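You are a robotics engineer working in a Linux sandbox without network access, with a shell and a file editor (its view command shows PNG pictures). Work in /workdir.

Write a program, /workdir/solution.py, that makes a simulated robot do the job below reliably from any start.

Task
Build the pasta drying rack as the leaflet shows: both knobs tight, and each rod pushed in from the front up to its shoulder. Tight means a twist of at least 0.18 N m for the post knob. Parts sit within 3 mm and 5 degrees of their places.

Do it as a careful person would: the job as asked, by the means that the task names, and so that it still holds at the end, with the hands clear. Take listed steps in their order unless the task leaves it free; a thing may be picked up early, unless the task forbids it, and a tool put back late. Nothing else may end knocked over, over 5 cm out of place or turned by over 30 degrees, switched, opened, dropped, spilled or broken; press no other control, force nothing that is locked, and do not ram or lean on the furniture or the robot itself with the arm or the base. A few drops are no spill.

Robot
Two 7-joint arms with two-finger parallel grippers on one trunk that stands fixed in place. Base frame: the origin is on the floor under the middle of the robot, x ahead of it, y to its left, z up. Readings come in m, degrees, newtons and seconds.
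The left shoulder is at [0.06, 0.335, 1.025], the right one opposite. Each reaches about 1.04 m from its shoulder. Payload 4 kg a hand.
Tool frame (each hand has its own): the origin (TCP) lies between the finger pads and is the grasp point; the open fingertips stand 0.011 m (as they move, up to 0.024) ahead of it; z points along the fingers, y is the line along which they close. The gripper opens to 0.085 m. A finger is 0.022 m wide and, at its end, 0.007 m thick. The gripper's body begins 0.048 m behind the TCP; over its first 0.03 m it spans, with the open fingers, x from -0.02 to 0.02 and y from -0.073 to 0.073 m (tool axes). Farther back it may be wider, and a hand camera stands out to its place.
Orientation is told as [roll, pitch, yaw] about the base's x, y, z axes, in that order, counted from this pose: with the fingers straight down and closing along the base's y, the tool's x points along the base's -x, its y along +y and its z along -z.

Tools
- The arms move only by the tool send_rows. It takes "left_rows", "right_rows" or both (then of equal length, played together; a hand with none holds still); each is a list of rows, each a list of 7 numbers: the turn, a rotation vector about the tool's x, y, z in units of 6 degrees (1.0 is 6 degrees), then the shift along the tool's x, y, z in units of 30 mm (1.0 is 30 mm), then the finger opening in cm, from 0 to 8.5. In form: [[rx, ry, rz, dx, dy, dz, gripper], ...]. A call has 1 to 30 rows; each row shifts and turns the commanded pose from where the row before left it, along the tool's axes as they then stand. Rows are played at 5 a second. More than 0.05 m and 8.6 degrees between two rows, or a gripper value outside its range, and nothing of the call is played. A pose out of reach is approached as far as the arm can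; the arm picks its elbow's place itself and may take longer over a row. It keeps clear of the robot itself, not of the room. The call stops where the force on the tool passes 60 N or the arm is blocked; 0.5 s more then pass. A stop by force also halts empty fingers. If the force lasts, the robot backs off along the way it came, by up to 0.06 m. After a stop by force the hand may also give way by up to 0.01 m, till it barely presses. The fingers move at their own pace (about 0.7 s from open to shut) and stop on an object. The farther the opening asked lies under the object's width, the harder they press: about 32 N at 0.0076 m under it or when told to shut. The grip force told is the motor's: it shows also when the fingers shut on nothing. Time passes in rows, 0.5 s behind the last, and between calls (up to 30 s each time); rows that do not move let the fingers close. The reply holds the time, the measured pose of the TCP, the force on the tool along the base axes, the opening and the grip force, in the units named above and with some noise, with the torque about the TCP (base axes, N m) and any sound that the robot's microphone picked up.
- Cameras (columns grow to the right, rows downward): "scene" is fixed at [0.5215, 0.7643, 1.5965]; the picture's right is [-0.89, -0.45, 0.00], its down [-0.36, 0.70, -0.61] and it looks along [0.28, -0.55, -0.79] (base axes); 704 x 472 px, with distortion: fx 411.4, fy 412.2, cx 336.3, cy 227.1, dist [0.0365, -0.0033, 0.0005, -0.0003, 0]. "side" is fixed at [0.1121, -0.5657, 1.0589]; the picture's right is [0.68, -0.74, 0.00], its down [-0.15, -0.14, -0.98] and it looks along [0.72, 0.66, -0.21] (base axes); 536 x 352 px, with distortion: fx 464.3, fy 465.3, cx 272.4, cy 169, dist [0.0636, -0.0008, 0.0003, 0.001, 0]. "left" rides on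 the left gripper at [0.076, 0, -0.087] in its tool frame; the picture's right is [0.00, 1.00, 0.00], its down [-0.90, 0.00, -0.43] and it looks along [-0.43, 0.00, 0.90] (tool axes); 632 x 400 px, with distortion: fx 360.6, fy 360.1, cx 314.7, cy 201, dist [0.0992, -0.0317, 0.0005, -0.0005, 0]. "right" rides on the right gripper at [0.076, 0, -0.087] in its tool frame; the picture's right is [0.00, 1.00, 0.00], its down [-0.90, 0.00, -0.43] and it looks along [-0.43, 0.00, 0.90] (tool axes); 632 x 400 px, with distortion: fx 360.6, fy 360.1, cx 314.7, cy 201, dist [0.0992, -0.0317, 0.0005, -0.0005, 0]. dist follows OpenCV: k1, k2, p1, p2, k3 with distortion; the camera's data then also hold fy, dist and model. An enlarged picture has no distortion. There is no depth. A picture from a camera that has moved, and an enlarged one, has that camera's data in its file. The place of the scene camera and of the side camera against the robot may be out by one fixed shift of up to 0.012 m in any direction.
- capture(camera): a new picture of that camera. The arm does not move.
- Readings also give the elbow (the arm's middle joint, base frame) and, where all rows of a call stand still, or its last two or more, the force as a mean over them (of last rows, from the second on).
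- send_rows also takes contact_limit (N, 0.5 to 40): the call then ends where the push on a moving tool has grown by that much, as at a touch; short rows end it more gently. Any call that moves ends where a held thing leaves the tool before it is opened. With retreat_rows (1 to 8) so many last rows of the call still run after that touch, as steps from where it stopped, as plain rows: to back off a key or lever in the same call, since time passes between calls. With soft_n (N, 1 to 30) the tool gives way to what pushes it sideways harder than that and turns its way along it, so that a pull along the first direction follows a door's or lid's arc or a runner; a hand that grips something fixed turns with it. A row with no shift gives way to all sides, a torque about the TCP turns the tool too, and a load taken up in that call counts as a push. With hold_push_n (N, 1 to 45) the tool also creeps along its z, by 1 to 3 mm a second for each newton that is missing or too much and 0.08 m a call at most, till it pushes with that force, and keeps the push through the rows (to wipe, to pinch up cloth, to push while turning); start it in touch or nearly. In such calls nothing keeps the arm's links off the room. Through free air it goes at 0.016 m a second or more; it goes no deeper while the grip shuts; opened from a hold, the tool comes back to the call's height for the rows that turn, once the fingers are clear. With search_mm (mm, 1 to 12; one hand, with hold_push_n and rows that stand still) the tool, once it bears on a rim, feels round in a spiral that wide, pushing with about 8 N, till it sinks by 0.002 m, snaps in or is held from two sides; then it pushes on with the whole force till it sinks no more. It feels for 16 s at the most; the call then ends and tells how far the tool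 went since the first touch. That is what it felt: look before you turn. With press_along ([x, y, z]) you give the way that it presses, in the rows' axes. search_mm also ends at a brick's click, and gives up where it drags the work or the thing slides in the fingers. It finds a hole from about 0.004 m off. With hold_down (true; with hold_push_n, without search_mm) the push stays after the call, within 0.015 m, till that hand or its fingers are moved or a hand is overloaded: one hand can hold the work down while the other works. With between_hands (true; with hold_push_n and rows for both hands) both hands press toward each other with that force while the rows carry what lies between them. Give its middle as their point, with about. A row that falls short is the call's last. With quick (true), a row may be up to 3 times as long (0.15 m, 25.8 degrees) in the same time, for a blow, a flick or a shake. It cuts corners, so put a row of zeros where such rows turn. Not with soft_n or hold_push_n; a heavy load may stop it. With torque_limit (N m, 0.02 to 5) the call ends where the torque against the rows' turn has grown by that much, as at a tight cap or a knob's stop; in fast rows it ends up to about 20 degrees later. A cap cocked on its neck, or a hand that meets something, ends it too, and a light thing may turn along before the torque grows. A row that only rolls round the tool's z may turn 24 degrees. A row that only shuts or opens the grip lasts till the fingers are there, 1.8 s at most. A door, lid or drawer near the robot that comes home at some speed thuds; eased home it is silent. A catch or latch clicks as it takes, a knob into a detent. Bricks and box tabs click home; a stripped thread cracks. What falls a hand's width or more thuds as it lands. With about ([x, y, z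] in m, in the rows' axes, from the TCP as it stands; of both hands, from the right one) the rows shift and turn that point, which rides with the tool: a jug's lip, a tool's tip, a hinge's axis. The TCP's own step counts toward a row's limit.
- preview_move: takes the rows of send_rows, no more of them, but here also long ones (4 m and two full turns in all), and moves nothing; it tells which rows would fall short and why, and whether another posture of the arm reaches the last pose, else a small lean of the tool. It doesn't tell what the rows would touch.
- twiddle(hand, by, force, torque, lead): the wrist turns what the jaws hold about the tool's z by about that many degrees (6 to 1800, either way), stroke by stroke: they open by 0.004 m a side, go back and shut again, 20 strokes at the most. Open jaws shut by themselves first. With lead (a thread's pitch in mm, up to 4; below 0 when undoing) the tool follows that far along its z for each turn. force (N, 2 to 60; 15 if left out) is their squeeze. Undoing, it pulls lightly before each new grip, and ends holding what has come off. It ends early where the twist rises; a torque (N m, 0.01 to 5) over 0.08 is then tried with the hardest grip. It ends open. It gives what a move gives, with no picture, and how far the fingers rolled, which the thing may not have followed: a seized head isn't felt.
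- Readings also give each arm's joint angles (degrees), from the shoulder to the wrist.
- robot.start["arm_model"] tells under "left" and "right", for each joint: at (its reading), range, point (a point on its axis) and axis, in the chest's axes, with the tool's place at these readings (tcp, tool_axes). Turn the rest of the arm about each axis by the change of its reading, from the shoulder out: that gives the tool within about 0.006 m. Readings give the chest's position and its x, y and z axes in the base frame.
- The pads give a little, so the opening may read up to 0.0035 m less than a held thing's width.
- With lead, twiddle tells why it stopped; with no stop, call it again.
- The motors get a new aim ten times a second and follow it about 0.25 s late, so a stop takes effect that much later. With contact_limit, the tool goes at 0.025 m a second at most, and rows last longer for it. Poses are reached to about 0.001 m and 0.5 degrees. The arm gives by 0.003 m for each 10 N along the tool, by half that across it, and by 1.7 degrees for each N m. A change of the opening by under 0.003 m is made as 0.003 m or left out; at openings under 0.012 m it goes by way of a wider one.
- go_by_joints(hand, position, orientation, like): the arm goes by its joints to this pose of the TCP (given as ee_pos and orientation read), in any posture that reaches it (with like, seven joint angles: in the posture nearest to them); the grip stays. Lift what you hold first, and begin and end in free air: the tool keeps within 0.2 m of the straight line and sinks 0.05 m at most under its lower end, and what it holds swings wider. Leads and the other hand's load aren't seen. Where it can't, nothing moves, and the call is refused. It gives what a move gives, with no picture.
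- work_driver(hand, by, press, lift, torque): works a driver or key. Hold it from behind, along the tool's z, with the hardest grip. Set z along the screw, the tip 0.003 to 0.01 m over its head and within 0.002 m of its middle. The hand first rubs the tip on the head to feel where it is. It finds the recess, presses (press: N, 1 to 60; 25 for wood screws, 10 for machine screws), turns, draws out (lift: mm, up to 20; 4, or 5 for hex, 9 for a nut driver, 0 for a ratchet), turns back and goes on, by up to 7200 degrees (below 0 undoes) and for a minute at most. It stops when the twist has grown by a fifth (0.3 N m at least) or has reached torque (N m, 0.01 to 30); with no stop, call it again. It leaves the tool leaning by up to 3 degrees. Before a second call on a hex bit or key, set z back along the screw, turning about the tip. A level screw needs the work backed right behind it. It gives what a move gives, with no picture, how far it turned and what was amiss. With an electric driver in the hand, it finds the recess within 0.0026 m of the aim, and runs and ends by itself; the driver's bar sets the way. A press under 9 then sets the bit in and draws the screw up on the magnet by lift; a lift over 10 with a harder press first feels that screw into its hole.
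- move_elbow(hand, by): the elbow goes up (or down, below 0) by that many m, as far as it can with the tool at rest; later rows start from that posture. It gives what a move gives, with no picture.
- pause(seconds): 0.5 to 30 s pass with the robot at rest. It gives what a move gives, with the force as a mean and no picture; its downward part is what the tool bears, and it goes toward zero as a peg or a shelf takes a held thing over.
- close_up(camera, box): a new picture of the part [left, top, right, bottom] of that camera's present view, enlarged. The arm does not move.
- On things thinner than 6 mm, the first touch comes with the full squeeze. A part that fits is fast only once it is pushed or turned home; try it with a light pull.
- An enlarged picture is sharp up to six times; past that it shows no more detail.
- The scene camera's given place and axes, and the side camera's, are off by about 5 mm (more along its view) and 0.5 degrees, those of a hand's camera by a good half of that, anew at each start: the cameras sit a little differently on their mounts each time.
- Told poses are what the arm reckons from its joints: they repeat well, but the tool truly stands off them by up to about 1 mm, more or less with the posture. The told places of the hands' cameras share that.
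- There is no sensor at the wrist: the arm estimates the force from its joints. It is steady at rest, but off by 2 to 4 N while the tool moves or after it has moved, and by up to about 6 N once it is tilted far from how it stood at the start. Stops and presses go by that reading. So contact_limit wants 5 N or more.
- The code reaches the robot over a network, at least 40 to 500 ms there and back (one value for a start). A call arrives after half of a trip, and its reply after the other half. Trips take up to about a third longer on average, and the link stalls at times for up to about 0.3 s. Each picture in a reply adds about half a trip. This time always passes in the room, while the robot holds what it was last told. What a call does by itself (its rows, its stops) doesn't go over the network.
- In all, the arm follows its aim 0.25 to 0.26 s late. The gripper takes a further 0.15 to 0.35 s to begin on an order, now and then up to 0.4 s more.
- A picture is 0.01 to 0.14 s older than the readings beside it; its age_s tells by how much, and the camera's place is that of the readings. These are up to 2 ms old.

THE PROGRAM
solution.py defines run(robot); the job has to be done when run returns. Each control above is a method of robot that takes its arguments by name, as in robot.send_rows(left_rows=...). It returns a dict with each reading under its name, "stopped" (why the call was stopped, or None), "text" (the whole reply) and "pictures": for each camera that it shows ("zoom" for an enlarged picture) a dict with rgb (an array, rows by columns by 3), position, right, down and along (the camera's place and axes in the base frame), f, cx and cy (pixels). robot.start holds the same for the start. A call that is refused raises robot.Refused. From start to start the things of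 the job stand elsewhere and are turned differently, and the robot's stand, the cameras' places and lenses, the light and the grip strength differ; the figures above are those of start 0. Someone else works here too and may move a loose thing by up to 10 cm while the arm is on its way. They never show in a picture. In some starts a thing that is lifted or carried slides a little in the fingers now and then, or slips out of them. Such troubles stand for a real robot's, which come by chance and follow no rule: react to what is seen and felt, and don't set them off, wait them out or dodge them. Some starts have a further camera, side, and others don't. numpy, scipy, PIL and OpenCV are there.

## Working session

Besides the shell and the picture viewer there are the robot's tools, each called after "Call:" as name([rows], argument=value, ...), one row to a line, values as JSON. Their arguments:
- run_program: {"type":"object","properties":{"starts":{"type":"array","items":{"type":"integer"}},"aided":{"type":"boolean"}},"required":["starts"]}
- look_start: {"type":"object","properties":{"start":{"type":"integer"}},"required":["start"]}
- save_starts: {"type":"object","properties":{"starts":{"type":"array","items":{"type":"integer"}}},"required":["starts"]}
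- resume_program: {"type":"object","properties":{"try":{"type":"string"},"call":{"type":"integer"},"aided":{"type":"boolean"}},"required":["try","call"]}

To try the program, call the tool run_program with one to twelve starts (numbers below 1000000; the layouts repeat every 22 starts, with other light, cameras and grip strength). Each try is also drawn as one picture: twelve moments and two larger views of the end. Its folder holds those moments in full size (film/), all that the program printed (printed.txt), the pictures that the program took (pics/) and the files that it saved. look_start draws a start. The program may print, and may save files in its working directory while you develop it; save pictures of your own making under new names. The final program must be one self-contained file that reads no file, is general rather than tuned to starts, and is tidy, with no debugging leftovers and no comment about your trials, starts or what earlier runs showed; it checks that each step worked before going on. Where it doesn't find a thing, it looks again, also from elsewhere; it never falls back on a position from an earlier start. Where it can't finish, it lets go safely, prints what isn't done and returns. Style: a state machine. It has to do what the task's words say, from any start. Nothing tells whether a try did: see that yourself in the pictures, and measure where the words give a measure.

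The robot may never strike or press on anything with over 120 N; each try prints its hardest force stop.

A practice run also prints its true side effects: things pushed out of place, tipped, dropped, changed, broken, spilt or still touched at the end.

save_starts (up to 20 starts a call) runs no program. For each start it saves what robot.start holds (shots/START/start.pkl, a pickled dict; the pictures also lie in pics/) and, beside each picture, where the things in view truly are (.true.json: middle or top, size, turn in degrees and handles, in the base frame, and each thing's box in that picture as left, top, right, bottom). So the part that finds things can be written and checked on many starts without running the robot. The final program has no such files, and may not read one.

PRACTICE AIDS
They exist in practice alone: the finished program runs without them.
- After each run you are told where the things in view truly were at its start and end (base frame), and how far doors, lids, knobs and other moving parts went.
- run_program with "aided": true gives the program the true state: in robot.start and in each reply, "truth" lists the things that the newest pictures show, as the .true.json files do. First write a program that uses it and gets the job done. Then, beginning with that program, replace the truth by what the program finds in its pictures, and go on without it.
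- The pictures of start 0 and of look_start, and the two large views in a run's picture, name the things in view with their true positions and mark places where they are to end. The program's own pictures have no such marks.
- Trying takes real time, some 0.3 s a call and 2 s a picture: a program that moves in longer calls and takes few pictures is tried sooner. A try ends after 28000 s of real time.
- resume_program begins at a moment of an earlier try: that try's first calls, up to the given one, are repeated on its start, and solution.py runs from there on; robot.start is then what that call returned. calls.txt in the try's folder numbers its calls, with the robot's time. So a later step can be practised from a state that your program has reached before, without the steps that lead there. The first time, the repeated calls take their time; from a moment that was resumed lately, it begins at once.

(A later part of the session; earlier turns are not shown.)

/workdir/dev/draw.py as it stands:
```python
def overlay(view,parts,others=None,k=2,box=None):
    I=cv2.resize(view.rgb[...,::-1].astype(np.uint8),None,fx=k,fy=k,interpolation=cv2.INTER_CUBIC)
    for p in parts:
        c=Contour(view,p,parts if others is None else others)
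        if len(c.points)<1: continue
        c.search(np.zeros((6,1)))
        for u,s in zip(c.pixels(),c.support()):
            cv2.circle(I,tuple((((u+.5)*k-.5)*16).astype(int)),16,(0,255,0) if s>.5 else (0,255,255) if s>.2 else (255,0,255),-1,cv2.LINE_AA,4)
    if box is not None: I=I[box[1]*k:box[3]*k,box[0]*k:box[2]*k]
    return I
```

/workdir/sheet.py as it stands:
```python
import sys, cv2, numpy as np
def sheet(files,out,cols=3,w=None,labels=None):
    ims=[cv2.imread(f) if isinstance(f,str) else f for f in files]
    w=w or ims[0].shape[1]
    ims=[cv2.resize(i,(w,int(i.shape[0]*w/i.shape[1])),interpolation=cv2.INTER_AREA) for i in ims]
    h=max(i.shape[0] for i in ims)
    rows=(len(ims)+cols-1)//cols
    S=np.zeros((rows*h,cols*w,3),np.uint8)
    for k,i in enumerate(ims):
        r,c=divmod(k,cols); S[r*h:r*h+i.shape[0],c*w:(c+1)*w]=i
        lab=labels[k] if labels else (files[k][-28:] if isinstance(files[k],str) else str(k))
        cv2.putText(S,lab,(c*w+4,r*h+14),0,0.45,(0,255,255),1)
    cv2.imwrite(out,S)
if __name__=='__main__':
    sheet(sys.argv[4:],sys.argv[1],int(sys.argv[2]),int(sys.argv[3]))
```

```bash
cd /workdir && cat src/f_motion.py
```

```text
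# ---------------------------------------------------------------- moving

FINGERS_DOWN = np.diag([-1.0, 1.0, -1.0])
STEEPEST = 0.07                                 # go_by_joints lets the fingers point no more upward than this

# What a travelling arm keeps clear of: things, the trunk, the other arm, the table's edge with a load, and tilting.
MARGINS = np.array([20, 20, 25, 10, 0]) * MM
CLOSE = np.array([1.5, 10, 6]) * MM             # the first three of them for an arm at work

# One of several tool paths that were offered to an arm, with its postures along it.
Way = namedtuple("Way", "cost index path postures")


def gap_between(balls, others):
    """For each set of balls, the least gap to the other balls."""
    (centres, radii), (other_centres, other_radii) = balls, others
    other_centres = other_centres.reshape(-1, 3)
    squares = dot(centres, centres)[..., None] + dot(other_centres, other_centres) - 2 * centres @ other_centres.T
    gaps = np.sqrt(np.maximum(squares, 0)) - np.resize(other_radii, len(other_centres))
    return (gaps.min(axis=-1) - radii).min(axis=-1)


def backed(tool, distance):
    return tool @ pose(-distance * Z)


class Arm:
    """One arm with its gripper and camera. Both arms share the dict of readings."""

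    def __init__(self, name, robot, readings, table):
        self.name, self.robot, self.readings, self.table = name, robot, readings, table
        chest = pose(readings["chest position"], np.transpose(readings["chest axes"]))
        self.linkage = Linkage(readings["arm_model"][name], chest)
        self.other = None
        self.aim, self.opening = self.tool, min(self.gap, WIDE_OPEN)     # as last commanded
        self.strength = 0.0                                              # of the hardest grip so far, in N
        self.load = self.grip = None                                     # the held part, and its pose in the tool
        self.mount, self.table_tint = np.zeros(6), np.zeros(3)           # of the camera
        self.whim, self.chance = 0.0, np.random.default_rng(0)           # to do things another way after troubles
        self.refused = []                                                # postures that the robot found no way to
        self.parking = leaning(self.linkage.shoulder + (0.44, 0.14 * self.linkage.side, 0.09), 0, 15)

    @property
    def tool(self):
        axes = Rotation.from_euler("xyz", self.readings[self.name + "_orientation"], degrees=True).as_matrix()
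        return pose(self.readings[self.name + "_ee_pos"], axes @ FINGERS_DOWN)

    @property
    def posture(self):
        return np.array(self.readings[self.name + "_joint angles"], float)

    @property
    def gap(self):
        return self.readings[self.name + "_finger_gap"]

    def body(self, opening=None):
        """The balls of the hand and its load in the tool frame."""
        balls = hand_balls(self.gap if opening is None else opening)
        if self.load:
            load = self.load.shape.balls
            balls = np.vstack([balls, np.c_[carry(self.grip, load[:, :3]), load[:, 3]]])
        return balls

    def play_of_load(self):
        """How the load may be out: it can slide and swing between the pads, but hardly against them."""
        axes, lever = self.tool[:3, :3], self.load.pose[:3, 3] - carry(self.tool, PAD)
        shifts, turns = axes * (5, 1.2, 5) * MM, axes * np.radians([0.6, 2.5, 0.6])
        return np.block([[shifts, np.cross(turns.T, lever).T], [0 * shifts, turns]])

    def balls(self, body=None):
        """The balls of the arm as it stands."""
        centres, radii = self.linkage.balls(self.posture, self.body() if body is None else body)
        return centres[0] + (self.tool - self.linkage.forward(self.posture)[0])[:3, 3], radii

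    # -- single calls

    def call(self, control, **arguments):
        try:
            reply = getattr(self.robot, control)(**arguments)
        except self.robot.Refused as refusal:
            raise NoWay(f"{control} was refused: {refusal}") from None
        self.readings.update(reply)
        for arm in (self, self.other):
            if arm.load and arm.gap < 4 * MM:
                lost, arm.load, arm.aim = arm.load, None, arm.tool
                self.table.parts.remove(lost)
                raise Trouble(f"the {lost.shape.name} has slipped out of the {arm.name} hand")
            if arm.load:
                arm.load.pose = arm.tool @ arm.grip
        return reply

    def play(self, rows, end, **guards):
        """Sends rows that lead to the pose end. Tells whether the tool got there."""
        for first in range(0, len(rows), 30):
            reply = self.call("send_rows", **{self.name + "_rows": rows[first:first + 30]}, **guards)
            if reply["stopped"] or "out of reach" in reply["text"] or "search_mm" in guards:
                self.aim = self.tool
                return False
        self.aim = end
        return True

    def row(self, step=np.eye(4)):
        degrees = Rotation.from_matrix(step[:3, :3]).as_rotvec(degrees=True)
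        return np.r_[degrees / 6, step[:3, 3] / 0.03, self.opening * 100].tolist()

    def slide(self, *targets, pace=20 * MM, degrees=7.6, **guards):
        """Moves the tool in straight lines, at most pace and degrees to a row."""
        rows, last = [], self.aim
        for target in targets:
            start, (distance, angle) = last, apart(target, last)
            count = int(max(distance / pace, angle / degrees)) + 1
            for share in np.arange(1, count + 1) / count:
                following = moved(start, share * difference(target, start))
                rows.append(self.row(inv(last) @ following))
                last = following
        return self.play(rows, last, **guards)

    def feel(self, target, limit=8):
        """Moves slowly, and stops at a touch."""
        return self.slide(target, pace=5 * MM, contact_limit=limit)

    def creep(self, target, point):
        """Like feel, but makes up for how far a point of the tool frame lags behind its aim."""
        return self.feel(pose(carry(self.aim, point) - carry(self.tool, point)) @ target)

    def fingers(self, opening):
        if opening != self.opening:
            self.opening = opening
            self.play([self.row()], self.aim)
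            self.strength = max(self.strength, self.readings[self.name + "_grasp_force"])

    def twist(self, point):
        """The torque on the resting tool about the vertical through a point."""
        self.call("pause", seconds=0.5)
        lever = self.tool[:3, 3] - point
        return (self.readings[self.name + "_torque"] + np.cross(lever, self.readings[self.name + "_ft_force"]))[2]

    def twist_let_go(self, point, opening):
        """Opens the fingers, and tells by how much the twist has fallen; the reading's offset drops out of that."""
        held = self.twist(point)
        self.fingers(opening)
        return held - self.twist(point)

    def hold(self, part):
        self.load, self.grip = part, inv(self.tool) @ part.pose

    def let_go(self, opening):
        self.load = None
        self.fingers(opening)

    def picture(self):
        arms = [arm.balls(hand_balls(arm.gap)) for arm in (self, self.other)]
        picture = self.call("capture", camera=self.name)["pictures"][self.name]
        return View(picture, self, [np.concatenate(column) for column in zip(*arms)])

    # -- planning

    def gaps(self, balls, but, avoid):
        """For each set of the arm's balls, the gaps to things, to the trunk and to the balls to avoid."""
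        centres, radii = balls
        trunk = (centres[:, :-5, 0] - radii[:-5]).min(axis=1) - self.linkage.shoulder[0]
        return np.c_[self.table.clearance(centres, radii, but), trunk,
                     gap_between(balls, avoid) if avoid else np.ones(len(trunk))]

    def misgiving(self, postures):
        """What speaks against postures that are like refused ones."""
        return sum(3 * (np.abs(postures - refused).max(axis=-1) < 25) for refused in self.refused)

    def ways(self, paths, body, costs=0.0, but=(), margins=CLOSE, avoid=None, near=None):
        """Yields the tool paths that the arm can follow without touching anything, first those easy and near."""
        paths = np.asarray(paths)
        lowest = (paths[..., 2, :3] @ body[:, :3].T + paths[..., 2, 3:] - body[:, 3]).min(axis=-1)
        span = norm(paths[..., :3, 3] - self.linkage.lengths[2] * paths[..., :3, 2] - self.linkage.shoulder, axis=-1)
        hopeful = np.flatnonzero(np.all((lowest > self.table.height) & (paths[..., 2, 2] < STEEPEST)
                                        & (span < self.linkage.lengths[:2].sum()), axis=1))
        postures, strain = self.linkage.follow(paths[hopeful])
        strain += (costs + self.chance.uniform(0, self.whim, len(paths)))[hopeful, None] + self.misgiving(postures[:, 0])
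        if near is not None:
            strain += np.abs(postures[:, 0] - near).max(axis=-1) / 250
        for k in np.argsort(strain.min(axis=1)):
            for s in np.argsort(strain[k])[[0, 4]]:
                if np.isfinite(strain[k, s]):
                    if np.all(self.gaps(self.linkage.balls(postures[k, :, s], body), but, avoid) > margins[:3]):
                        yield Way(strain[k, s], hopeful[k], paths[hopeful[k]], postures[k, :, s])
                        break

    def best_way(self, *arguments, **options):
        return next(self.ways(*arguments, **options), None)

    def easiest(self, tool, near):
        """The posture for a tool pose that is easiest and not far from another one, or None."""
        postures = self.linkage.postures(tool)
        costs = self.linkage.strain(postures) + self.misgiving(postures) + np.abs(postures - near).max(axis=-1) / 400
        return postures[costs.argmin()] if np.isfinite(costs.min()) else None

    def room(self, postures, offsets=0.0):
        """For each posture the gaps that MARGINS are meant for. A knob is to be carried about upright."""
        centres, radii = self.linkage.balls(postures, self.body())
        tools = self.linkage.forward(postures)[0]
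        inside, upright = np.ones(len(tools)), 1.15 * STEEPEST - tools[:, 2, 2]
        if self.load:
            inside = self.table.read(self.table.inside, tools @ self.grip @ np.r_[self.load.shape.middle, 1])
            if self.load.shape is KNOB:
                upright = np.minimum(upright, (tools @ self.grip)[:, 2, 2] - 0.25)
        return np.c_[self.gaps((centres + offsets, radii), [self.load], self.other.balls()), inside, upright]

    def can_stand(self, tool):
        posture = self.easiest(tool, self.posture)
        return posture is not None and np.all(self.room([posture]) > MARGINS)

    def waypoints(self, start, goal):
        """Postures that a route may go through: above its ends and its middle, and some at random."""
        nodes = [self.easiest(self.parking, start)]
        for end in (start, goal, (start + goal) / 2):
            tool = self.linkage.forward(end)[0]
            nodes += [self.easiest(pose((ahead, 0, up)) @ tool, end)
                      for ahead in (0, -0.09, 0.06) for up in (0.06, 0.16, 0.3)]
            nodes += [end - (0, up, 0, 0, 0, 0, 0) for up in (10, 20, 32)]
        nodes += list(np.linspace(start, goal, 30) + self.chance.normal((0, -15, 0, 0, 0, 0, 0), 20, (30, 7)))
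        return np.array([node for node in nodes if node is not None and np.isfinite(self.linkage.strain(node))])

    def route(self, goal):
        """Postures through which the arm gets to the goal posture, clear of everything; None if there are none."""
        start = self.posture
        slack = (self.tool - self.linkage.forward(start)[0])[:3, 3]
        ends = np.r_[self.room([start], slack), self.room([goal])]
        nodes = np.vstack([start, goal, *self.waypoints(start, goal)])
        margins = np.tile(MARGINS, (len(nodes), 1))
        margins[:2] = np.minimum(MARGINS, ends - np.array([3, 3, 3, 40, 12]) * MM)
        margins[:, 3:] = margins[:, 3:].min(axis=0)
        nodes = nodes[np.r_[True, True, np.all(self.room(nodes) >= margins, axis=1)[2:]]]
        queue, reached = [(0.0, 0.0, [0])] if ends[1, :3].min() > 0 else [], set()
        while queue:
            _, length, chain = heapq.heappop(queue)
            if chain[-1] in reached:
                continue
            if len(chain) > 1:
                a, b = chain[-2:]
                shares = np.linspace(0, 1, int(np.abs(nodes[b] - nodes[a]).max() / 2.5) + 3)[:, None]
                gaps = self.room(nodes[a] + shares * (nodes[b] - nodes[a]), ((1 - shares) * slack * (a == 0))[:, None])
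                if np.any(gaps < margins[a] + shares * (margins[b] - margins[a])):
                    continue
            if chain[-1] == 1:
                return [nodes[k] for k in chain]
            reached.add(chain[-1])
            for k in set(range(len(nodes))) - reached:
                longer = length + norm(nodes[k] - nodes[chain[-1]]) + 20 + self.chance.uniform(0, 100 * self.whim)
                heapq.heappush(queue, (longer + norm(nodes[k] - goal), longer, chain + [k]))
        return None

    def legs(self, start, end):
        """The ends of the legs of a move by the joints, each so short that the tool strays little."""
        line = np.linspace(start, end, 9)
        points = self.linkage.forward(line)[0][:, :3, 3]
        stray = norm(points - np.linspace(points[0], points[-1], 9), axis=1).max()
        if stray < 0.1 and points[:, 2].min() > points[[0, -1], 2].min() - 0.02:
            return [end]
        return self.legs(start, line[4]) + self.legs(line[4], end)

    # -- whole moves

    def travel(self, tool, insist=True, posture=None):
        """Goes to a tool pose by the joints, round what is in the way. If it insists, an idle arm has to make room."""
        posture = self.easiest(tool, self.posture) if posture is None else posture
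        if posture is None:
            raise NoWay(f"the {self.name} arm does not reach that far")
        route = self.route(posture)
        if route is None:
            if insist and not self.other.load:
                self.other.park(insist=False)
            route = self.route(posture) or self.route(posture)
        if route is None:
            raise NoWay(f"the {self.name} arm finds no free way")
        for start, end in zip(route, route[1:]):
            for leg in self.legs(start, end):
                self.swing_to(leg)

    def swing_to(self, posture):
        target = self.linkage.forward(posture)[0]
        axes = target[:3, :3] @ FINGERS_DOWN
        yaw, pitch = np.arctan2(axes[1, 0], axes[0, 0]), np.arctan2(-axes[2, 0], norm(axes[:2, 0]))
        rolled = (rotations(2, yaw) @ rotations(1, pitch)).T @ axes
        try:
            reply = self.call("go_by_joints", hand=self.name, position=target[:3, 3].tolist(), like=posture.tolist(),
                              orientation=np.degrees([np.arctan2(rolled[2, 1], rolled[1, 1]), pitch, yaw]).tolist())
        except NoWay:
            self.refused.append(posture)
            raise
        self.aim = self.tool
        if reply["stopped"]:
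            raise Trouble(f"the {self.name} arm was stopped on its way: {reply['stopped']}")

    def back_off(self):
        """Draws an empty hand back from whatever it is close to."""
        if not self.load and self.room([self.posture])[0, :3].min() < 12 * MM:
            self.feel(backed(self.aim, 40 * MM))

    def park(self, insist=True):
        if apart(self.tool, self.parking)[0] > 0.01:
            self.travel(self.parking, insist)

    def begin(self, way):
        """Goes to the start of a way, after the other arm, if idle, has made room for all of it."""
        if not self.other.load and gap_between(self.sweep(way), self.other.balls()).min() < 40 * MM:
            self.other.park()
        self.travel(way.path[0], posture=way.postures[0])

    def sweep(self, way):
        """The room that the arm needs for a way. The more the tool turns, the more the elbow wanders."""
        postures = self.linkage.postures(way.path)[:, :len(Linkage.SWIVELS):2]
        wander = np.array([[20 + 0.8 * apart(tool, way.path[0])[1]] for tool in way.path])
        likely = np.abs(postures - way.postures[:, None])[..., 2] < wander
        centres, radii = self.linkage.balls(way.postures, self.body())
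        links, link_radii = self.linkage.balls(postures[likely], np.zeros((0, 4)))
        return (np.vstack([*centres, *links])[None],
                np.r_[np.tile(radii, len(centres)), np.tile(link_radii, len(links))])

    def look_at(self, points, subjects, distance, elevation, count=1, avoid=None, unlike=()):
        """Pictures, from different sides, in which, if it can be, nothing but the subjects hides the points."""
        points = np.atleast_2d(points)
        grid = np.array(list(itertools.product(range(-135, 136, 15), (14, 23, 35, 50, 65, 80, 95), (1, 1.3, 1.7),
                                               (0, -50, 50))))
        cameras = np.tile(np.eye(4), (len(grid), 1, 1))
        angles = grid[:, [0, 1, 3]] + (0, 90, -90)
        cameras[:, :3, :3] = Rotation.from_euler("ZYZ", angles, degrees=True).as_matrix()
        sights = cameras[:, :3, 2]
        cameras[:, :3, 3] = points.mean(axis=0) - distance * grid[:, 2:3] * (sights - 0.12 * cameras[:, :3, 1])
        local = (points - cameras[:, None, :3, 3]) @ cameras[:, :3, :3]
        framed = np.all(np.abs(local[..., :2] / local[..., 2:] + (0, 0.14)) < (0.72, 0.33), axis=(1, 2))
        costs = ((grid[:, 1] - elevation) / 30) ** 2 + 2 * (grid[:, 2] - 1) + np.abs(grid[:, 3]) / 200 + 3 * ~framed
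        blockers = [part for part in self.table.parts if part not in subjects]
        other_arm = self.other.balls(hand_balls(self.other.gap))

        def free_sight(way):
            eye = cameras[way.index, :3, 3]
            rays = np.linspace(points, eye, 30)
            return (gap_between((rays[3:].reshape(1, -1, 3), 0), other_arm)[0] > 6 * MM
                    and in_sight(eye, rays[1], blockers).mean() > 0.6)

        views = list(unlike)
        for _ in range(count):
            alike = sum(5 * np.clip(sights @ view.pose[:3, 2], 0, 1) ** 4 for view in views)
            ways, any_ways = itertools.tee(self.ways(
                (cameras @ inv(CAMERA))[:, None], hand_balls(WIDE_OPEN), costs + alike,
                margins=MARGINS, avoid=avoid or self.other.balls(), near=self.posture))
            for way in itertools.islice(itertools.chain(filter(free_sight, ways), any_ways), 60):
                try:
                    self.travel(way.path[0], posture=way.postures[0])
                except NoWay:
                    continue
                self.fingers(WIDE_OPEN)
                views.append(self.picture())
                break
        return views[len(unlike):]
```

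```bash
cd /workdir && cat src/e_table.py; sed -n 1,84p src/a_base.py
```

```text
# ---------------------------------------------------------------- what is on the table

SEEN = 0.55                                     # share of an outline that has to be borne out to find a part
STILL_SEEN = 0.42                               # and to confirm one
LYING_LEEWAY = leeway(4, 1.5, 0.5, 2)
FOUND_LEEWAY = leeway(4, 6, 2, 2)
FRESH_LEEWAY = leeway(2.5, 2.5, 1.2, 1.5)
FITTED_LEEWAY = {FOOT: leeway(2, 0.4, 0.08, 0.5), POST: leeway(1.5, 0.4, 0.5, 1), BEAM: leeway(2.5, 0.4, 0.15, 0.5),
                 KNOB: leeway(2, 2, 0.5, 1), ROD: leeway(2.5, 1, 1, 1)}


class Table:
    """The table top, the parts on it, and where other things stand."""

    def __init__(self, height):
        self.height, self.parts = height, []
        self.inside = self.room = None          # charts of the distance to the edge and to other things

    def every(self, shape, fitted=None):
        return [part for part in self.parts if part.shape is shape and fitted in (None, part.fitted)]

    def standing(self):
        return [part for part in self.parts if part.fitted]

    def loose(self):
        return [part for part in self.parts if not part.fitted and part.shape is not FOOT]

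    def find_top(self, views):
        """The table top's rough height, from the wooden parts on it, and its outline."""
        self.height = Chart(views, cell=8 * MM).sharpest("beech", np.arange(0.6, 0.92, 0.01)) - 18 * MM
        chart = Chart(views)
        (blue,), _ = chart.mean(["table"], self.height)
        labels, count = ndimage.label(ndimage.binary_opening(blue > 0.5, iterations=3))
        if not count:
            raise Trouble("the table top is not in view")
        cells = np.argwhere(labels.T == np.bincount(labels[labels > 0]).argmax()).astype(np.int32)
        top = cv2.fillConvexPoly(np.zeros(blue.shape, np.uint8), cv2.convexHull(cells), 1)
        self.inside = (ndimage.distance_transform_edt(top) - ndimage.distance_transform_edt(1 - top)) * chart.cell

    def find_room(self, views):
        """Whatever hides the table top in every view and is no part is taken for a tall thing."""
        chart = Chart(views)
        free = np.any([blue > 0.3 for (blue,), _ in chart.layers(["table"], self.height)], axis=0)
        points = np.dstack([chart.grid, np.full(free.shape, self.height + 10 * MM)])
        for part in self.parts:
            free |= part.distance(points) < 15 * MM
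        free[:np.argwhere(self.inside > 20 * MM)[:, 0].min()] = True
        self.room = ndimage.distance_transform_edt(~ndimage.binary_opening(~free, np.ones((21, 21)))) * chart.cell

    @staticmethod
    def read(chart, points):
        cells = ((points[..., :2] - Chart.CORNER) / Chart.EXTENT * chart.shape).astype(int)
        return chart[tuple(np.moveaxis(np.clip(cells, 0, np.array(chart.shape) - 1), -1, 0))]

    def clearance(self, centres, radii, but=()):
        """For each set of balls, the least gap to the table top, the parts and the tall things."""
        gaps = centres[..., 2] - self.height
        if self.room is not None:
            gaps = np.minimum(gaps, self.read(self.room, centres))
        low, high = centres.reshape(-1, 3).min(axis=0) - 0.1, centres.reshape(-1, 3).max(axis=0) + 0.1
        for part in self.parts:
            corners = carry(part.pose, part.shape.corners)
            if part not in but and np.all(corners.max(axis=0) > low) and np.all(corners.min(axis=0) < high):
                gaps = np.minimum(gaps, part.distance(centres))
        return (gaps - radii).min(axis=-1)

    def free_spots(self, part, stance):
        """The poses in which a part can be laid down in that stance, the near ones first."""
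        frames = np.array([pose((x, y, self.height)) @ lie for lie in spins(12) @ stance
                           for x in np.arange(0.45, 0.85, 0.04) for y in np.arange(-0.5, 0.6, 0.05)])
        centres = part.shape.balls[:, :3] @ np.swapaxes(frames[:, :3, :3], 1, 2) + frames[:, None, :3, 3]
        gaps = np.min([other.distance(centres) for other in self.parts if other is not part]
                      + [self.read(self.room, centres), self.read(self.inside, centres) + 0.07], axis=(0, 2))
        frames = frames[(gaps > 0.045) & (self.read(self.inside, centres.mean(axis=1)) > 0.06)]
        return sorted(frames, key=lambda frame: norm(carry(frame, part.shape.middle) - part.middle * (0.8, 0.8, 1)))

    def missing(self):
        return [shape for shape in SHAPES if len(self.every(shape)) < shape.count]

    def adopt(self, views, shape, frames):
        """Adds missing parts of that shape, where the views bear out one of the poses."""
        found = [fitted_alone(views, shape, frame, FOUND_LEEWAY, self.standing()) for frame in frames]
        for support, frame in sorted(found, key=lambda pair: -pair[0]):
            if support > SEEN * shape.contrast and shape in self.missing() and not self.taken(Part(shape, frame)):
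                self.parts.append(Part(shape, frame))

    def find_missing(self, views, raised=(0,)):
        """Looks for the missing parts on the table top, or that many mm above it; for rods first on their rest."""
        chart = Chart(views, self.standing())
        for shape in self.missing():
            for lift in (17,) * (shape is ROD) + raised:
                if shape in self.missing():
                    spots = chart.guesses(shape, self.height + lift * MM, self.inside > -10 * MM, shape.count + 3)
                    self.adopt(views, shape, [spot @ lie for spot in spots for lie in shape.lies()])

    def settle(self, part):
        """A part that seems to lie just above the top, or in it, lies on it."""
        lowest = carry(part.pose, part.shape.corners)[:, 2].min() - self.height
        stance = min((stance @ symmetry for stance in part.shape.stances for symmetry in part.shape.symmetries),
                     key=lambda frame: norm(frame[2, :3] - part.pose[2, :3]))
        rise = self.height + carry(stance, part.shape.middle)[2] - part.middle[2]
        if rise > -3 * MM and lowest < 3 * MM:
            part.pose = pose(rise * Z) @ part.pose

    def refresh(self, views, parts):
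        """Brings loose parts up to date with the views. Returns those that are not seen where they were."""
        before = {part: part.pose for part in parts}
        support = fit(views, {part: LYING_LEEWAY for part in parts}, self.parts)
        for part in parts:
            self.settle(part)
            if support[part] < SEEN:
                part.pose = before[part]
        return [part for part in parts if support[part] < STILL_SEEN * part.shape.contrast]

    def measure(self, views, parts, play=None):
        """Brings parts of the rack up to date if the views show the first, which may have more play, and another."""
        before = {part: part.pose for part in parts}
        leeways = {part: FITTED_LEEWAY[part.shape] for part in parts}
        if play is not None:
            leeways[parts[0]] = play
        first, *others = fit(views, leeways, self.parts).values()
        seen = min(first, max(others)) >= STILL_SEEN
        if not seen:
            for part in parts:
                part.pose = before[part]
        return seen

    def move_rack(self, foot):
        """If the foot has been found anew, the old one takes its place, with all that stands on it."""
        (found,) = self.every(FOOT)
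        shift = found.like(foot.pose) @ inv(foot.pose)
        self.parts[self.parts.index(found)] = foot
        for part in self.parts:
            if part.fitted or part is foot:
                part.pose = shift @ part.pose

    def taken(self, part):
        """Whether a known part is already where this one would be."""
        line = carry(part.pose, part.shape.balls[:, :3])
        for other in self.parts:
            if REST not in (part.shape, other.shape):
                levelled = line + np.clip(other.middle[2] - line[:, 2:], -12 * MM, 12 * MM) * Z
                if np.mean(other.distance(levelled) < 3 * MM) > 0.35:
                    return True
        return False

    def calibrate(self, views):
        """Measures the cameras' mounts and the table top's height on the parts."""
        for _ in range(2):
            fit(views, {part: FOUND_LEEWAY for part in self.parts}, self.parts, mounts=True)
        self.height = carry(self.every(FOOT)[0].pose, FOOT.corners)[:4, 2].mean()
"""Builds the pasta drying rack as its leaflet shows: posts, beam, knobs, rods.

Things are found in the pictures of the two hand cameras, by colour and outline.
One hand carries a part to its place, the other one watches, and the part goes in
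once the pictures show it in line. The state machine is the class Job at the end.
"""
import heapq
import itertools
from collections import Counter, namedtuple

import cv2
import numpy as np
from numpy.linalg import inv, norm
from scipy import ndimage
from scipy.linalg import block_diag
from scipy.spatial.transform import Rotation

MM = 0.001
X, Y, Z = np.eye(3)


class Trouble(Exception):
    """A step did not go as it should have."""


class NoWay(Trouble):
    """A move cannot be made."""


# ---------------------------------------------------------------- poses (4 x 4 matrices)

def pose(position=(0, 0, 0), axes=np.eye(3)):
    result = np.eye(4)
    result[:3, :3], result[:3, 3] = axes, position
    return result


def turn(axis, degrees, about=(0, 0, 0)):
    axes = Rotation.from_rotvec(np.multiply(axis, degrees), degrees=True).as_matrix()
    return pose(about - axes @ about, axes)


def small_move(six):
    """The pose for a shift and a rotation vector."""
    return pose(six[:3], Rotation.from_rotvec(six[3:]).as_matrix())


def carry(frame, points):
    return np.asarray(points) @ frame[:3, :3].T + frame[:3, 3]


def unit(vectors):
    return vectors / np.maximum(norm(vectors, axis=-1, keepdims=True), 1e-12)


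def dot(a, b):
    return np.sum(a * b, axis=-1)


def difference(new, old):
    """Shift and rotation vector, along the base axes, that lead from one pose to another."""
    return np.r_[new[:3, 3] - old[:3, 3], Rotation.from_matrix(new[:3, :3] @ old[:3, :3].T).as_rotvec()]


def moved(frame, six):
    """The inverse of difference."""
    return pose(frame[:3, 3] + six[:3], Rotation.from_rotvec(six[3:]).as_matrix() @ frame[:3, :3])


def apart(a, b):
    """Distance and angle in degrees between two poses."""
    six = difference(a, b)
    return norm(six[:3]), np.degrees(norm(six[3:]))


def leaning(position, heading, lean):
    """A tool pose, camera on top, whose fingers lean out of the vertical toward a heading."""
    return pose(position) @ turn(Z, heading) @ turn(Y, -lean) @ turn(X, 180)


def spiral(count, spacing):
    """Level offsets that spread evenly from the middle outward."""
    steps = np.arange(count)
    return spacing * np.sqrt(steps)[:, None] * np.c_[np.cos(2.4 * steps), np.sin(2.4 * steps), 0 * steps]
```

```bash
cd /workdir && cat dev/common.py; cat dev/trace.py; ls runs/035_start23 | head -100 | tr '\n' ' '; sed -n 100,285p src/d_vision.py
```

```text
import pickle,sys,time,glob
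for _f in sorted(glob.glob('/workdir/src/[a-z]_*.py')): exec(compile(open(_f).read(),_f,'exec'))
sys.path.insert(0,'/workdir')
from sheet import sheet
np.set_printoptions(precision=2,suppress=True,linewidth=170)
exec(open('/workdir/dev/draw.py').read())
TRUTH=pickle.load(open('/workdir/truth_all.pkl','rb'))
S0=pickle.load(open('/workdir/shots/0/start.pkl','rb'))
class FA:
    def __init__(s,h): s.name=h;s.mount=np.zeros(6);s.table_tint=np.zeros(3);s.K=Linkage(S0['arm_model'][h],pose(S0['chest position'],np.array(S0['chest axes']).T))
def tool_of(L,h): return pose(L[h+'_ee_pos'],Rotation.from_euler('xyz',L[h+'_orientation'],degrees=True).as_matrix()@np.diag([-1,1,-1]))
def load(run):
    D=pickle.load(open(f'/workdir/runs/{run}/d.pkl','rb'));A={h:FA(h) for h in('left','right')};V=[]
    for d in D:
        L=d['last'];cs=[];rs=[]
        for h in A:
            q=L[h+'_joint angles'];c,r=A[h].K.balls(q,hand_balls(L[h+'_finger_gap']));cs.append(c[0]+tool_of(L,h)[:3,3]-A[h].K.forward(q)[0][:3,3]);rs.append(r)
        v=View(d['pic'],A[d['h']],(np.vstack(cs),np.concatenate(rs)));v.tag=d['tag'];V.append(v)
    return A,V
class _U(pickle.Unpickler):
    def persistent_load(s,i):
        if i=='robot': return None
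        if i.startswith('class '): return globals()[i[6:]]
        return next(x for x in SHAPES if x.name==i)
def loadfit(run,n):
    vs,lee,b,others=_U(open(f'/workdir/runs/{run}/fit{n}.pkl','rb')).load();V=[]
    for pic,mount,tint,rng in vs:
        a=FA('left');a.mount=mount;a.table_tint=tint
        v=View(pic,a,(pic['position'][None]+pic['along']*50,np.array([0.01])));v.arm_range=rng.astype('f4');V.append(v)
    after={p:p.pose for p in b}
    for p in b: p.pose=b[p]
    return V,lee,after,others
def loadjob(run,n):
    name,job=_U(open(f'/workdir/runs/{run}/s{n}.pkl','rb')).load()
    job.table.inside,job.table.room=[m.astype(float) for m in pickle.load(open(f'/workdir/runs/{run}/maps.pkl','rb'))]
    return job
def rectify(v,frame,z0,z1,w=14,k=6):
    eye=carry(inv(frame),v.pose[:3,3]);side=unit(np.cross(Z,eye))
    zs=np.arange(z0*k,z1*k)/k*MM;ws=np.arange(-w*k,w*k)/k*MM
    P=zs[None,:,None]*Z+ws[:,None,None]*side
    I=cv2.remap(v.rgb,v.project(carry(frame,P)).astype('f4'),None,cv2.INTER_CUBIC).clip(0,255)[...,::-1].astype('u1').copy()
    for z in range(z0,z1):
        if z%5==0: cv2.line(I,((z-z0)*k,0),((z-z0)*k,22 if z%10==0 else 10),(0,0,255) if z else (0,255,255),1)
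    return I
# ---- development tracing (not part of the final program)
import time as _time, pickle as _pickle, traceback as _tb
np.set_printoptions(precision=1,suppress=True,linewidth=200)
_log=open('log.txt','w');_J=[None];_N=[0];_C=[0]
def print(*a): 
    import builtins; builtins.print(*a,file=_log,flush=True)
def _E(e): return np.r_[e[0]*1e3,e[1]*1e3,e[2],e[3]*1e3 if len(e[3])>1 else []]
def _now(): return _J[0].arms[0].readings['time_s']
def _wrap(cls,name,before=None,after=None):
    f=getattr(cls,name)
    def g(self,*a,**k):
        if before: before(self,*a,**k)
        r=f(self,*a,**k)
        if after: after(self,r,*a,**k)
        return r
    g.__name__=name;setattr(cls,name,g)
class _P(_pickle.Pickler):
    def persistent_id(s,o):
        if isinstance(o,Shape): return o.name
        if _J[0] and o is _J[0].arms[0].robot: return 'robot'
        if isinstance(o,type) and globals().get(o.__name__) is o and o.__name__!='Rotation': return 'class '+o.__name__
def _dump(o,f):
    with open(f,'wb') as h: _P(h).dump(o)
_S=[0]
def _state(name):
    def b(self):
        _J[0]=self;_S[0]+=1;print(f'[{_now():.0f}s cpu {_time.process_time():.0f}] #{_S[0]} call {_C[0]} == {name} {self.seat.name if self.seat else ""}')
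        for k in ('pictures','truth'): self.arms[0].readings.pop(k,None)
        t=self.table;big=t.inside,t.room
        if t.room is not None and not os.path.exists('maps.pkl'): _pickle.dump([x.astype('f2') for x in big],open('maps.pkl','wb'))
        t.inside=t.room=None
        try:_dump((name,self),f's{_S[0]}.pkl')
        except Exception as e: print('no dump',e)
        t.inside,t.room=big
    _wrap(Job,name,b)
import os
for _n in 'survey pick bring regrasp line_up insert release verify tighten recover finish inspect'.split():
    if hasattr(Job,_n): _state(_n)
def _called(self,r,control,**k):
    ex=[l for l in r['text'].split('\n') if l and not l.startswith(('stops so','left_','right_','chest','time_s','left joints','right joints'))]
    if ex and control!='capture' and 'torque_limit' not in k: print('    !',self.name,control,[e[:110] for e in ex],r.get(self.name+'_ft_force'))
    if control=='go_by_joints':
        d=np.array(r[self.name+'_joint angles'])-k['like']
        if np.abs(d).max()>15: print('    posture off',self.name,np.array(k['like']).round(),d.round())
    if control=='capture': _N[0]+=1
def _count(self,*a,**k): _C[0]+=1
_wrap(Arm,'call',_count,after=_called)
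def _pic(self,v): v.n=_N[0]
_wrap(Arm,'picture',after=_pic)
_wrap(Arm,'begin',lambda s,w:print('    begin',s.name,f'cost {w.cost:.2f} idx {w.index}',w.postures[0].round(),w.path[0][:3,3]*1000))
_wrap(Job,'close_on',lambda s,p,t,path:print('    take',t.arm.name,f'cost {t.cost:.2f} at',t.grasp.tool[:3,3]*1000,'z',t.grasp.tool[:3,2].round(2)*10,'open',round(t.grasp.opening*1000)),lambda s,r,p,t,path:print('    gap',t.arm.gap,t.arm.readings[t.arm.name+'_grasp_force']))
_wrap(Job,'glance',after=lambda s,r:print('    glance',_E(r)))
_wrap(Job,'screw',after=lambda s,r,*a:print('    screwed',a,r,s.arm.posture))
_wrap(Seat,'is_home',after=lambda s,r,p:print('    home',s.name,r,_E(s.errors(p))))
def _fl0(s,v): s._g=s.arm.grip
def _fl1(s,r,v):
    six=difference(s.arm.grip,s._g);p=s.arm.load;sup=fitted_alone(v,p.shape,p.pose,ARM_LEEWAY*.01,[o for o in s.table.parts if o.fitted])[0];_F[0]+=1
    print(f'    load{_F[0]} {sup:.2f}',(carry(s.arm.grip,p.shape.middle)-carry(s._g,p.shape.middle))*1e3,np.degrees(six[3:]))
    cv2.imwrite(f'fit{_F[0]}.jpg',np.hstack([overlay(x,[p],s.table.parts,k=1) for x in v]))
_wrap(Job,'find_load',_fl0,_fl1)
def _ad0(s,*a): s._n=len(s.parts)
def _ad1(s,r,*a):
    if _S[0]>1: print('    adopted',[(p.shape.name,p.middle*1e3) for p in s.parts[s._n:]])
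_wrap(Table,'adopt',_ad0,_ad1)
_fit=fit;_F=[0]
def fit(views,leeways,others,mounts=False):
    b={p:p.pose for p in leeways};nud=[v.nudge for v in views];r=_fit(views,leeways,others,mounts)
    import sys
    if sys._getframe(1).f_code.co_name not in('fitted_alone',):
        _F[0]+=1
        def d(p):
            six=difference(p.pose,b[p]);return f'{p.shape.name} {r[p]:.2f} {(p.middle-carry(b[p],p.shape.middle))*1000} {np.degrees(six[3:])}' if len(leeways)<4 else f'{p.shape.name} {r[p]:.2f}/{norm(six[:3])*1000:.1f}'
        print(f'    fit{_F[0]}',' | '.join(d(p) for p in leeways if r[p]>0 or len(leeways)<4))
        if len(views)<=4:
            ims=[overlay(v,list(leeways),others,k=1) for v in views];cv2.imwrite(f'fit{_F[0]}.jpg',np.hstack(ims))
            _dump(([(dict(rgb=v.rgb.astype('u1'),f=v.focal[0],fy=v.focal[1],cx=v.centre[0],cy=v.centre[1],dist=v.distortion,position=v.told[:3,3],right=v.told[:3,0],down=v.told[:3,1],along=v.told[:3,2]),v.arm.mount,v.arm.table_tint,v.arm_range.astype('f2')) for v in views],leeways,b,list(others)),f'fit{_F[0]}.pkl')
    return r
_run=run
def run(robot):
    try: _run(robot)
    except Exception: print(_tb.format_exc());raise

_SCR=[None]
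def _s0(s,*a): _SCR[0]=[f'[{s.arm.strength}N]']
def _s1(s,r,*a): print('    twists',' '.join(_SCR[0]));_SCR[0]=None
_wrap(Job,'screw',_s0,_s1)
_wrap(Arm,'twist_let_go',after=lambda s,r,*a:_SCR[0].append(f'{r*100:.0f}'))
_call0=Arm.call
def _call(self,control,**k):
    if control!='go_by_joints': return _call0(self,control,**k)
    line=np.linspace(self.posture,k['like'],20);B=self.linkage.balls(line,hand_balls(self.gap));g=gap_between(B,self.other.balls(hand_balls(self.other.gap)))
    rec=dict(h=self.name,a=self.posture,b=k['like'],o=self.other.posture,ga=self.gap,go=self.other.gap,g=g,ok=False)
    try:
        r=_call0(self,control,**k);rec['ok']=True;return r
    except NoWay: _C[0]-=1;print('    REFUSED gaps',(g[[0,-1]]*1e3),round(g.min()*1e3),self.posture.round(),np.round(k['like']));raise
    finally: _pickle.dump(rec,open('legs.pkl','ab'))
Arm.call=_call
class _U(_pickle.Unpickler):
    def persistent_load(s,i):
        if i=='robot': return s.robot
        if i.startswith('class '): return globals()[i[6:]]
        return next(x for x in SHAPES if x.name==i)
def _load(robot,blob,maps):
    import io
    u=_U(io.BytesIO(blob));u.robot=robot;name,job=u.load()
    job.table.inside,job.table.room=[m.astype(float) for m in _pickle.loads(maps)]
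    if robot is not None: job.arms[0].readings.update({k:v for k,v in robot.start.items() if k.startswith(('left_','right_','time'))})
    _J[0]=job;return name,job
calls.txt film film.png fit10.jpg fit100.jpg fit100.pkl fit101.jpg fit101.pkl fit102.jpg fit102.pkl fit103.jpg fit103.pkl fit11.jpg fit11.pkl fit12.jpg fit12.pkl fit13.jpg fit13.pkl fit14.jpg fit15.jpg fit16.jpg fit17.jpg fit18.jpg fit19.jpg fit20.jpg fit20.pkl fit21.jpg fit21.pkl fit22.jpg fit22.pkl fit23.jpg fit23.pkl fit24.jpg fit24.pkl fit27.jpg fit27.pkl fit28.jpg fit29.jpg fit29.pkl fit3.jpg fit3.pkl fit30.jpg fit30.pkl fit31.jpg fit31.pkl fit32.jpg fit32.pkl fit33.jpg fit33.pkl fit34.jpg fit34.pkl fit35.jpg fit36.jpg fit36.pkl fit37.jpg fit37.pkl fit38.jpg fit38.pkl fit39.jpg fit39.pkl fit4.jpg fit40.jpg fit40.pkl fit41.jpg fit41.pkl fit42.jpg fit45.jpg fit45.pkl fit46.jpg fit47.jpg fit48.jpg fit48.pkl fit49.jpg fit49.pkl fit5.jpg fit50.jpg fit50.pkl fit51.jpg fit51.pkl fit52.jpg fit52.pkl fit53.jpg fit53.pkl fit54.jpg fit54.pkl fit55.jpg fit58.jpg fit58.pkl fit59.jpg fit6.jpg fit6.pkl fit60.jpg fit61.jpg fit61.pkl fit62.jpg fit62.pkl fit63.jpg fit63.pkl fit64.jpg fit64.pkl         colours = np.repeat([piece.colour for piece in pieces], [len(outline[0]) for outline in outlines])
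        points, ways, outward = (np.concatenate(column) for column in zip(*outlines))
        beside = points + outward * norm(points - local_eye, axis=1, keepdims=True) * 2 / view.focal[0]
        keep = view.shows(carry(part.pose, beside), [other for other in others if other is not part])
        for solid in part.shape.solids:
            keep &= (colours == "hole") | (solid.entry(local_eye, beside) > np.where(colours == solid.colour, 9, 1))
        self.view, self.part, self.points, self.colours = view, part, points[keep], colours[keep]
        here, ahead, aside = (self.pixels(step[keep] * MM) for step in (0 * ways, ways, outward))
        self.normals = unit(ahead - here)[:, ::-1] * (1, -1)
        self.normals *= np.sign(dot(self.normals, aside - here))[:, None]
        self.found, self.quality = here, np.zeros(len(here))

    def pixels(self, step=0):
        return self.view.project(carry(self.part.pose, self.points + step))

    def misses(self):
        return dot(self.normals, self.found - self.pixels())

    def slopes(self):
        """How the outline moves, in pixels, with the part's pose and with the camera's."""
        camera, points = self.view.pose, carry(self.part.pose, self.points)
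        local = carry(inv(camera), points)
        pull = np.c_[self.normals, -dot(self.normals, local[:, :2]) / local[:, 2]] * self.view.focal[0] / local[:, 2:]
        base = pull @ camera[:3, :3].T
        return np.c_[base, np.cross(points - self.part.pose[:3, 3], base)], -np.c_[pull, np.cross(local, pull)]

    def search(self, spread):
        """Looks across the outline for the edge of each point's material, as far as the pose may be out."""
        here = self.pixels()
        reach = np.clip(2.8 * norm(self.slopes()[0] @ spread, axis=1), 2.5, 45)[:, None]
        steps = np.arange(-int(reach.max()) - 4, int(reach.max()) + 5)
        line = here[:, None] + steps[:, None] * self.normals[:, None]
        lines = [line + k * (self.normals[:, ::-1] * (1, -1))[:, None] for k in (-1, 0, 1)]
        rgb = np.mean([sample(self.view.rgb, pixels) for pixels in lines], axis=0)
        inner, outer, change = rgb[:, :-4], rgb[:, 4:], (rgb[:, 3:-1] - rgb[:, 1:-3]) / 2
        shading = dot(change, unit(inner))
        strength = np.sqrt(np.maximum(dot(change, change) - 0.94 * shading ** 2, 0))
        plausible = np.zeros_like(strength)
        for colour in set(self.colours):
            rows = self.colours == colour
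            if colour == "hole":
                strength[rows] = np.maximum(shading[rows], 0) * 0.4
                plausible[rows] = np.clip(3 * (1 - inner[rows].sum(axis=2) / (outer[rows].sum(axis=2) + 1)), 0, 1)
            else:
                like = sample(self.view.likeness(colour), line[rows])
                plausible[rows] = like[:, :-4] * (1 - 0.7 * like[:, 4:])
        before, at, after = strength[:, :-2], strength[:, 1:-1], strength[:, 2:]
        quality = plausible[:, 1:-1] * at ** 2 / (at ** 2 + 16) * (at >= np.maximum(before, after))
        offsets = steps[3:-3] + np.clip((after - before) / (4 * at - 2 * (before + after) + 1e-6), -0.5, 0.5)
        quality *= np.abs(offsets) < reach
        best = np.arange(len(here)), np.argmax(quality * np.exp(-(offsets / reach) ** 2), axis=1)
        self.found, self.quality = here + offsets[best][:, None] * self.normals, quality[best]

    def support(self):
        """For each point, from 0 to 1, how well the picture bears it out."""
        return np.minimum(self.quality * 4, 1) * np.exp(-(self.misses() / 1.5) ** 2)


def leeway(level, height, tilt, heading):
    """The six ways (columns) in which a pose may be out: in mm level and in height, in degrees of tilt and heading."""
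    return np.diag(np.r_[np.array([level, level, height]) * MM, np.radians([tilt, tilt, heading])])


ARM_LEEWAY = leeway(0.7, 0.7, 0.1, 0.1)
MOUNT_LEEWAY = leeway(3, 4, 0.4, 0.4)
INDEPENDENT_POINTS = 40                         # an outline counts for no more points, as they err together


def fit(views, leeways, others, mounts=False):
    """Moves the parts, the keys of leeways, till their outlines agree with the views.

    Each view is nudged too, so parts seen together come out right against each other.
    With mounts, the cameras' seats on the hands are measured as well.
    Returns for each part the share of its outline that the pictures bear out.
    """
    parts = list(leeways)
    arms = list(dict.fromkeys(view.arm for view in views)) if mounts else []
    slots = {item: np.arange(6) + 6 * k for k, item in enumerate(parts + views + arms)}
    plays = [*leeways.values()] + [ARM_LEEWAY] * len(views) + [MOUNT_LEEWAY] * len(arms)
    stiffness = block_diag(*(inv(play @ play.T) for play in plays))
    first = [part.pose for part in parts]
    for narrowing in (1, 0.6, 0.3, 0.12, 0, 0):
        contours = [Contour(view, part, others) for view in views for part in parts]
        contours = [contour for contour in contours if len(contour.points) > 3]
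        for contour in contours:
            contour.search(np.c_[leeways[contour.part], MOUNT_LEEWAY if mounts else ARM_LEEWAY] * narrowing)
        for easing in (1, 0.5, 0.25):
            offsets = ([difference(part.pose, old) for part, old in zip(parts, first)]
                       + [view.nudge for view in views] + [arm.mount for arm in arms])
            matrix, vector = stiffness.copy(), -stiffness @ np.concatenate(offsets)
            for contour in contours:
                by_part, by_camera = contour.slopes()
                items = [contour.part, contour.view] + [contour.view.arm] * mounts
                columns = np.concatenate([slots[item] for item in items])
                slopes, misses = np.hstack([by_part] + [by_camera] * (len(items) - 1)), contour.misses()
                scale = 0.7 + norm(by_part @ leeways[contour.part], axis=1) * narrowing * easing
                share = min(1, INDEPENDENT_POINTS / len(misses))
                weighted = slopes.T * share * contour.quality / (1 + (misses / scale) ** 2) / scale
                matrix[np.ix_(columns, columns)] += weighted @ slopes
                vector[columns] += weighted @ misses
            step = np.linalg.solve(matrix, vector)
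            for part in parts:
                part.pose = moved(part.pose, step[slots[part]])
            for view in views:
                view.nudge = view.nudge + step[slots[view]]
            for arm in arms:
                arm.mount = arm.mount + step[slots[arm]]
    support = {part: np.concatenate([c.support() for c in contours if c.part is part] + [np.zeros(5)])
               for part in parts}
    return {part: values.mean() for part, values in support.items()}


def fitted_alone(views, shape, frame, play, others):
    """The support for a part of that shape near a pose, and the pose that fits best. The views stay as they are."""
    part, nudges = Part(shape, frame), [view.nudge for view in views]
    support = fit(views, {part: play}, others)[part]
    for view, nudge in zip(views, nudges):
        view.nudge = nudge
    return support, part.pose


class Chart:
    """The views laid together as seen from above."""

    CORNER, EXTENT = np.array([0.2, -1.0]), np.array([1.15, 2.05])

    def __init__(self, views, standing=(), cell=3 * MM):
        self.views, self.standing, self.cell = views, standing, cell
        self.grid = self.CORNER + cell * np.dstack(np.indices((self.EXTENT / cell).astype(int)))

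    def layers(self, colours, height):
        """For each view the likeness to the colours in a level plane, and where it shows that plane."""
        points = np.dstack([self.grid, np.full(self.grid.shape[:2], height)])
        for view in self.views:
            shown = view.shows(points.reshape(-1, 3), self.standing).reshape(points.shape[:2])
            pixels = view.project(points)
            yield np.array([sample(view.likeness(colour), pixels) * shown for colour in colours]), shown

    def mean(self, colours, height):
        total = count = 0
        for likeness, shown in self.layers(colours, height):
            total, count = total + likeness, count + shown
        return (total / np.maximum(count, 1)).astype(np.float32), count

    def sharpest(self, colour, heights):
        """The height at which the views agree best on where the colour is."""
        def agreement(height):
            (likeness,), count = self.mean([colour], height)
            return np.sum(likeness ** 2 * (count > 1) * count) / (np.sum(likeness * (count > 1) * count) + 1)
        return max(heights, key=agreement)

    def stencil(self, shape, frame, colours):
        """For each colour, the weights that pick out the shape lying in that pose."""
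        radius = int(norm(carry(frame, shape.corners)[:, :2], axis=1).max() / self.cell) + 8
        masks = np.zeros((len(colours), 2 * radius + 1, 2 * radius + 1), np.float32)
        for solid in shape.solids:
            corners = (carry(frame, solid.corners)[:, 1::-1] / self.cell + radius) * 16
            cv2.fillConvexPoly(masks[colours.index(solid.colour)], cv2.convexHull(corners.astype(np.int32)), 1, shift=4)
        away = ndimage.distance_transform_edt(masks.sum(axis=0) == 0) * self.cell
        border = (away > 4 * MM) & (away < 14 * MM)
        masks /= masks.sum(axis=(1, 2), keepdims=True)
        masks[0] -= border / border.sum()
        masks[1:] *= 0.3
        return masks

    def guesses(self, shape, level, region, most):
        """Spots in the region where the shape may lie on a top of that height, the likeliest first."""
        colours = list(dict.fromkeys(solid.colour for solid in shape.solids))
        stance = shape.stances[0]
        layers, _ = self.mean(colours, level + 0.6 * carry(stance, shape.corners)[:, 2].max())
        headings = np.arange(0, 1 if shape is KNOB else 360 if len(colours) > 1 else 180, 4)
        score, heading = np.zeros(layers.shape[1:]), np.zeros(layers.shape[1:])
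        for angle in headings:
            masks = self.stencil(shape, turn(Z, angle) @ stance, colours)
            match = sum(cv2.filter2D(layer, -1, mask) for layer, mask in zip(layers, masks))
            score, heading = np.maximum(score, match), np.where(match > score, angle, heading)
        score, result = score * region, []
        while len(result) < most and score.max() > 0.25:
            cell = np.unravel_index(score.argmax(), score.shape)
            spot = pose(np.r_[self.grid[cell], level]) @ turn(Z, heading[cell])
            result.append(spot)
            corners = (carry(spot @ stance, shape.corners)[:, :2] - self.CORNER)[:, ::-1] / self.cell
            hull = cv2.convexHull(corners.round().astype(np.int32))
            cv2.fillConvexPoly(score, hull, 0)
            cv2.polylines(score, [hull], True, 0, 3)
        return result
```

```bash
cd /workdir && grep -n "load1[3-9]\|== regrasp\|== bring beam\|== pick beam\|take " runs/035_start23/log.txt | sed -n 1,34p | cut -c1-150; ls runs/035_start23/pics | sed -n 1,400p | grep png | tr '\n' ' ' | cut -c1-900; echo; grep -h "    load" runs/03[35]*/log.txt | awk '{print $2}' | sort -n | awk '{a[NR]=$1} END{for(i=1;i<=10;i++) printf "%s ", a[int(NR*i/10)]; print NR}'
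```

```text
8:    take left cost 1.30 at [ 14.4   0.  105. ] z [-10.   0.   0.] open 40
25:    take left cost 2.82 at [14.4  0.  75. ] z [-10.   0.   0.] open 40
38:[234s cpu 28] #14 call 104 == pick beam
42:    take left cost 0.02 at [11.9  0.  -0. ] z [-10.   0.   0.] open 46
44:    load14 0.81 [-0.2  0.4  0.9] [ 0.   0.3 -0. ]
45:[256s cpu 29] #15 call 115 == bring beam
46:[256s cpu 29] #16 call 115 == regrasp beam
49:    load15 0.71 [77.3 -0.5  4.4] [ 0.4 -0.6 -0. ]
50:    take right cost 2.06 at [ 0.  14.5 61.8] z [-0.  -9.1 -4.2] open 44
52:[295s cpu 31] #17 call 132 == bring beam
57:[302s cpu 31] #19 call 135 == bring beam
60:    load16 0.93 [-71.8   0.   34.4] [-0.   0.1  0.4]
61:[312s cpu 32] #21 call 141 == bring beam
62:[312s cpu 32] #22 call 141 == regrasp beam
65:    load17 0.87 [112.7  -0.3 -43.6] [ 0.1 28.9 -0.3]
66:    take left cost 0.93 at [ 0.  14.5 -6.8] z [-0.  -9.1  4.2] open 44
69:[347s cpu 33] #24 call 154 == bring beam
70:[347s cpu 33] #25 call 154 == regrasp beam
73:    load18 0.94 [-38.4   0.8 116.1] [-0.2 16.5  0.2]
74:    take left cost 1.95 at [  0.  12. -55.] z [ -0. -10.   0.] open 44
76:[372s cpu 34] #26 call 165 == bring beam
79:    load19 0.86 [-0.8 -0.4 13.5] [ 0.1 -1.9  0. ]
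102:    take right cost 3.46 at [ 5.   0.  30.5] z [-7.1  0.  -7.1] open 47
133:    take left cost 4.50 at [ 6.1  0.  29.8] z [-8.2  0.  -5.7] open 47
165:    take right cost 1.62 at [ 16.1   0.  -27.9] z [-9.4  0.   3.4] open 27
190:    take left cost 1.94 at [ 21.1   0.  -29.7] z [-9.4  0.   3.4] open 27
215:    take right cost 1.42 at [ 16.1   0.  -27.9] z [-9.4  0.   3.4] open 27
240:    take left cost 2.16 at [ 21.1   0.  -29.7] z [-9.4  0.   3.4] open 21
265:    take right cost 1.38 at [ 16.1   0.  -27.9] z [-9.4  0.   3.4] open 27
290:    take right cost 1.29 at [ 13.8   0.  -22. ] z [-10.   0.   0.] open 27
315:    take right cost 1.30 at [ 13.8   0.  -22. ] z [-10.   0.   0.] open 27
340:    take right cost 1.33 at [ 13.8   0.  -22. ] z [-10.   0.   0.] open 27
000_left.png 000_right.png 000_scene.png 000_side.png 005_left.png 007_left.png 010_left.png 012_left.png 016_right.png 018_right.png 021_right.png 023_right.png 027_left.png 033_left.png 037_left.png 043_right.png 047_right.png 051_right.png 055_left.png 063_left.png 070_right.png 071_left.png 074_right.png 078_right.png 079_left.png 087_left.png 088_right.png 095_left.png 1000_right.png 1005_left.png 1006_right.png 1008_left.png 1009_right.png 1011_left.png 1012_right.png 1014_left.png 1015_right.png 1020_left.png 1021_right.png 1025_right.png 1032_right.png 1038_left.png 1039_right.png 103_left.png 1041_left.png 1047_left.png 1048_right.png 1053_left.png 1054_right.png 1056_left.png 1057_right.png 1059_left.png 1060_right.png 1062_left.png 1063_right.png 1068_left.png 1069_right.png 1073_left.png 1076_left.png 1081_right.png 1086_right.png 112_right.png 113_left.png 115_right.png 120_

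0.71 0.77 0.82 0.84 0.85 0.86 0.87 0.88 0.90 0.96 225
```

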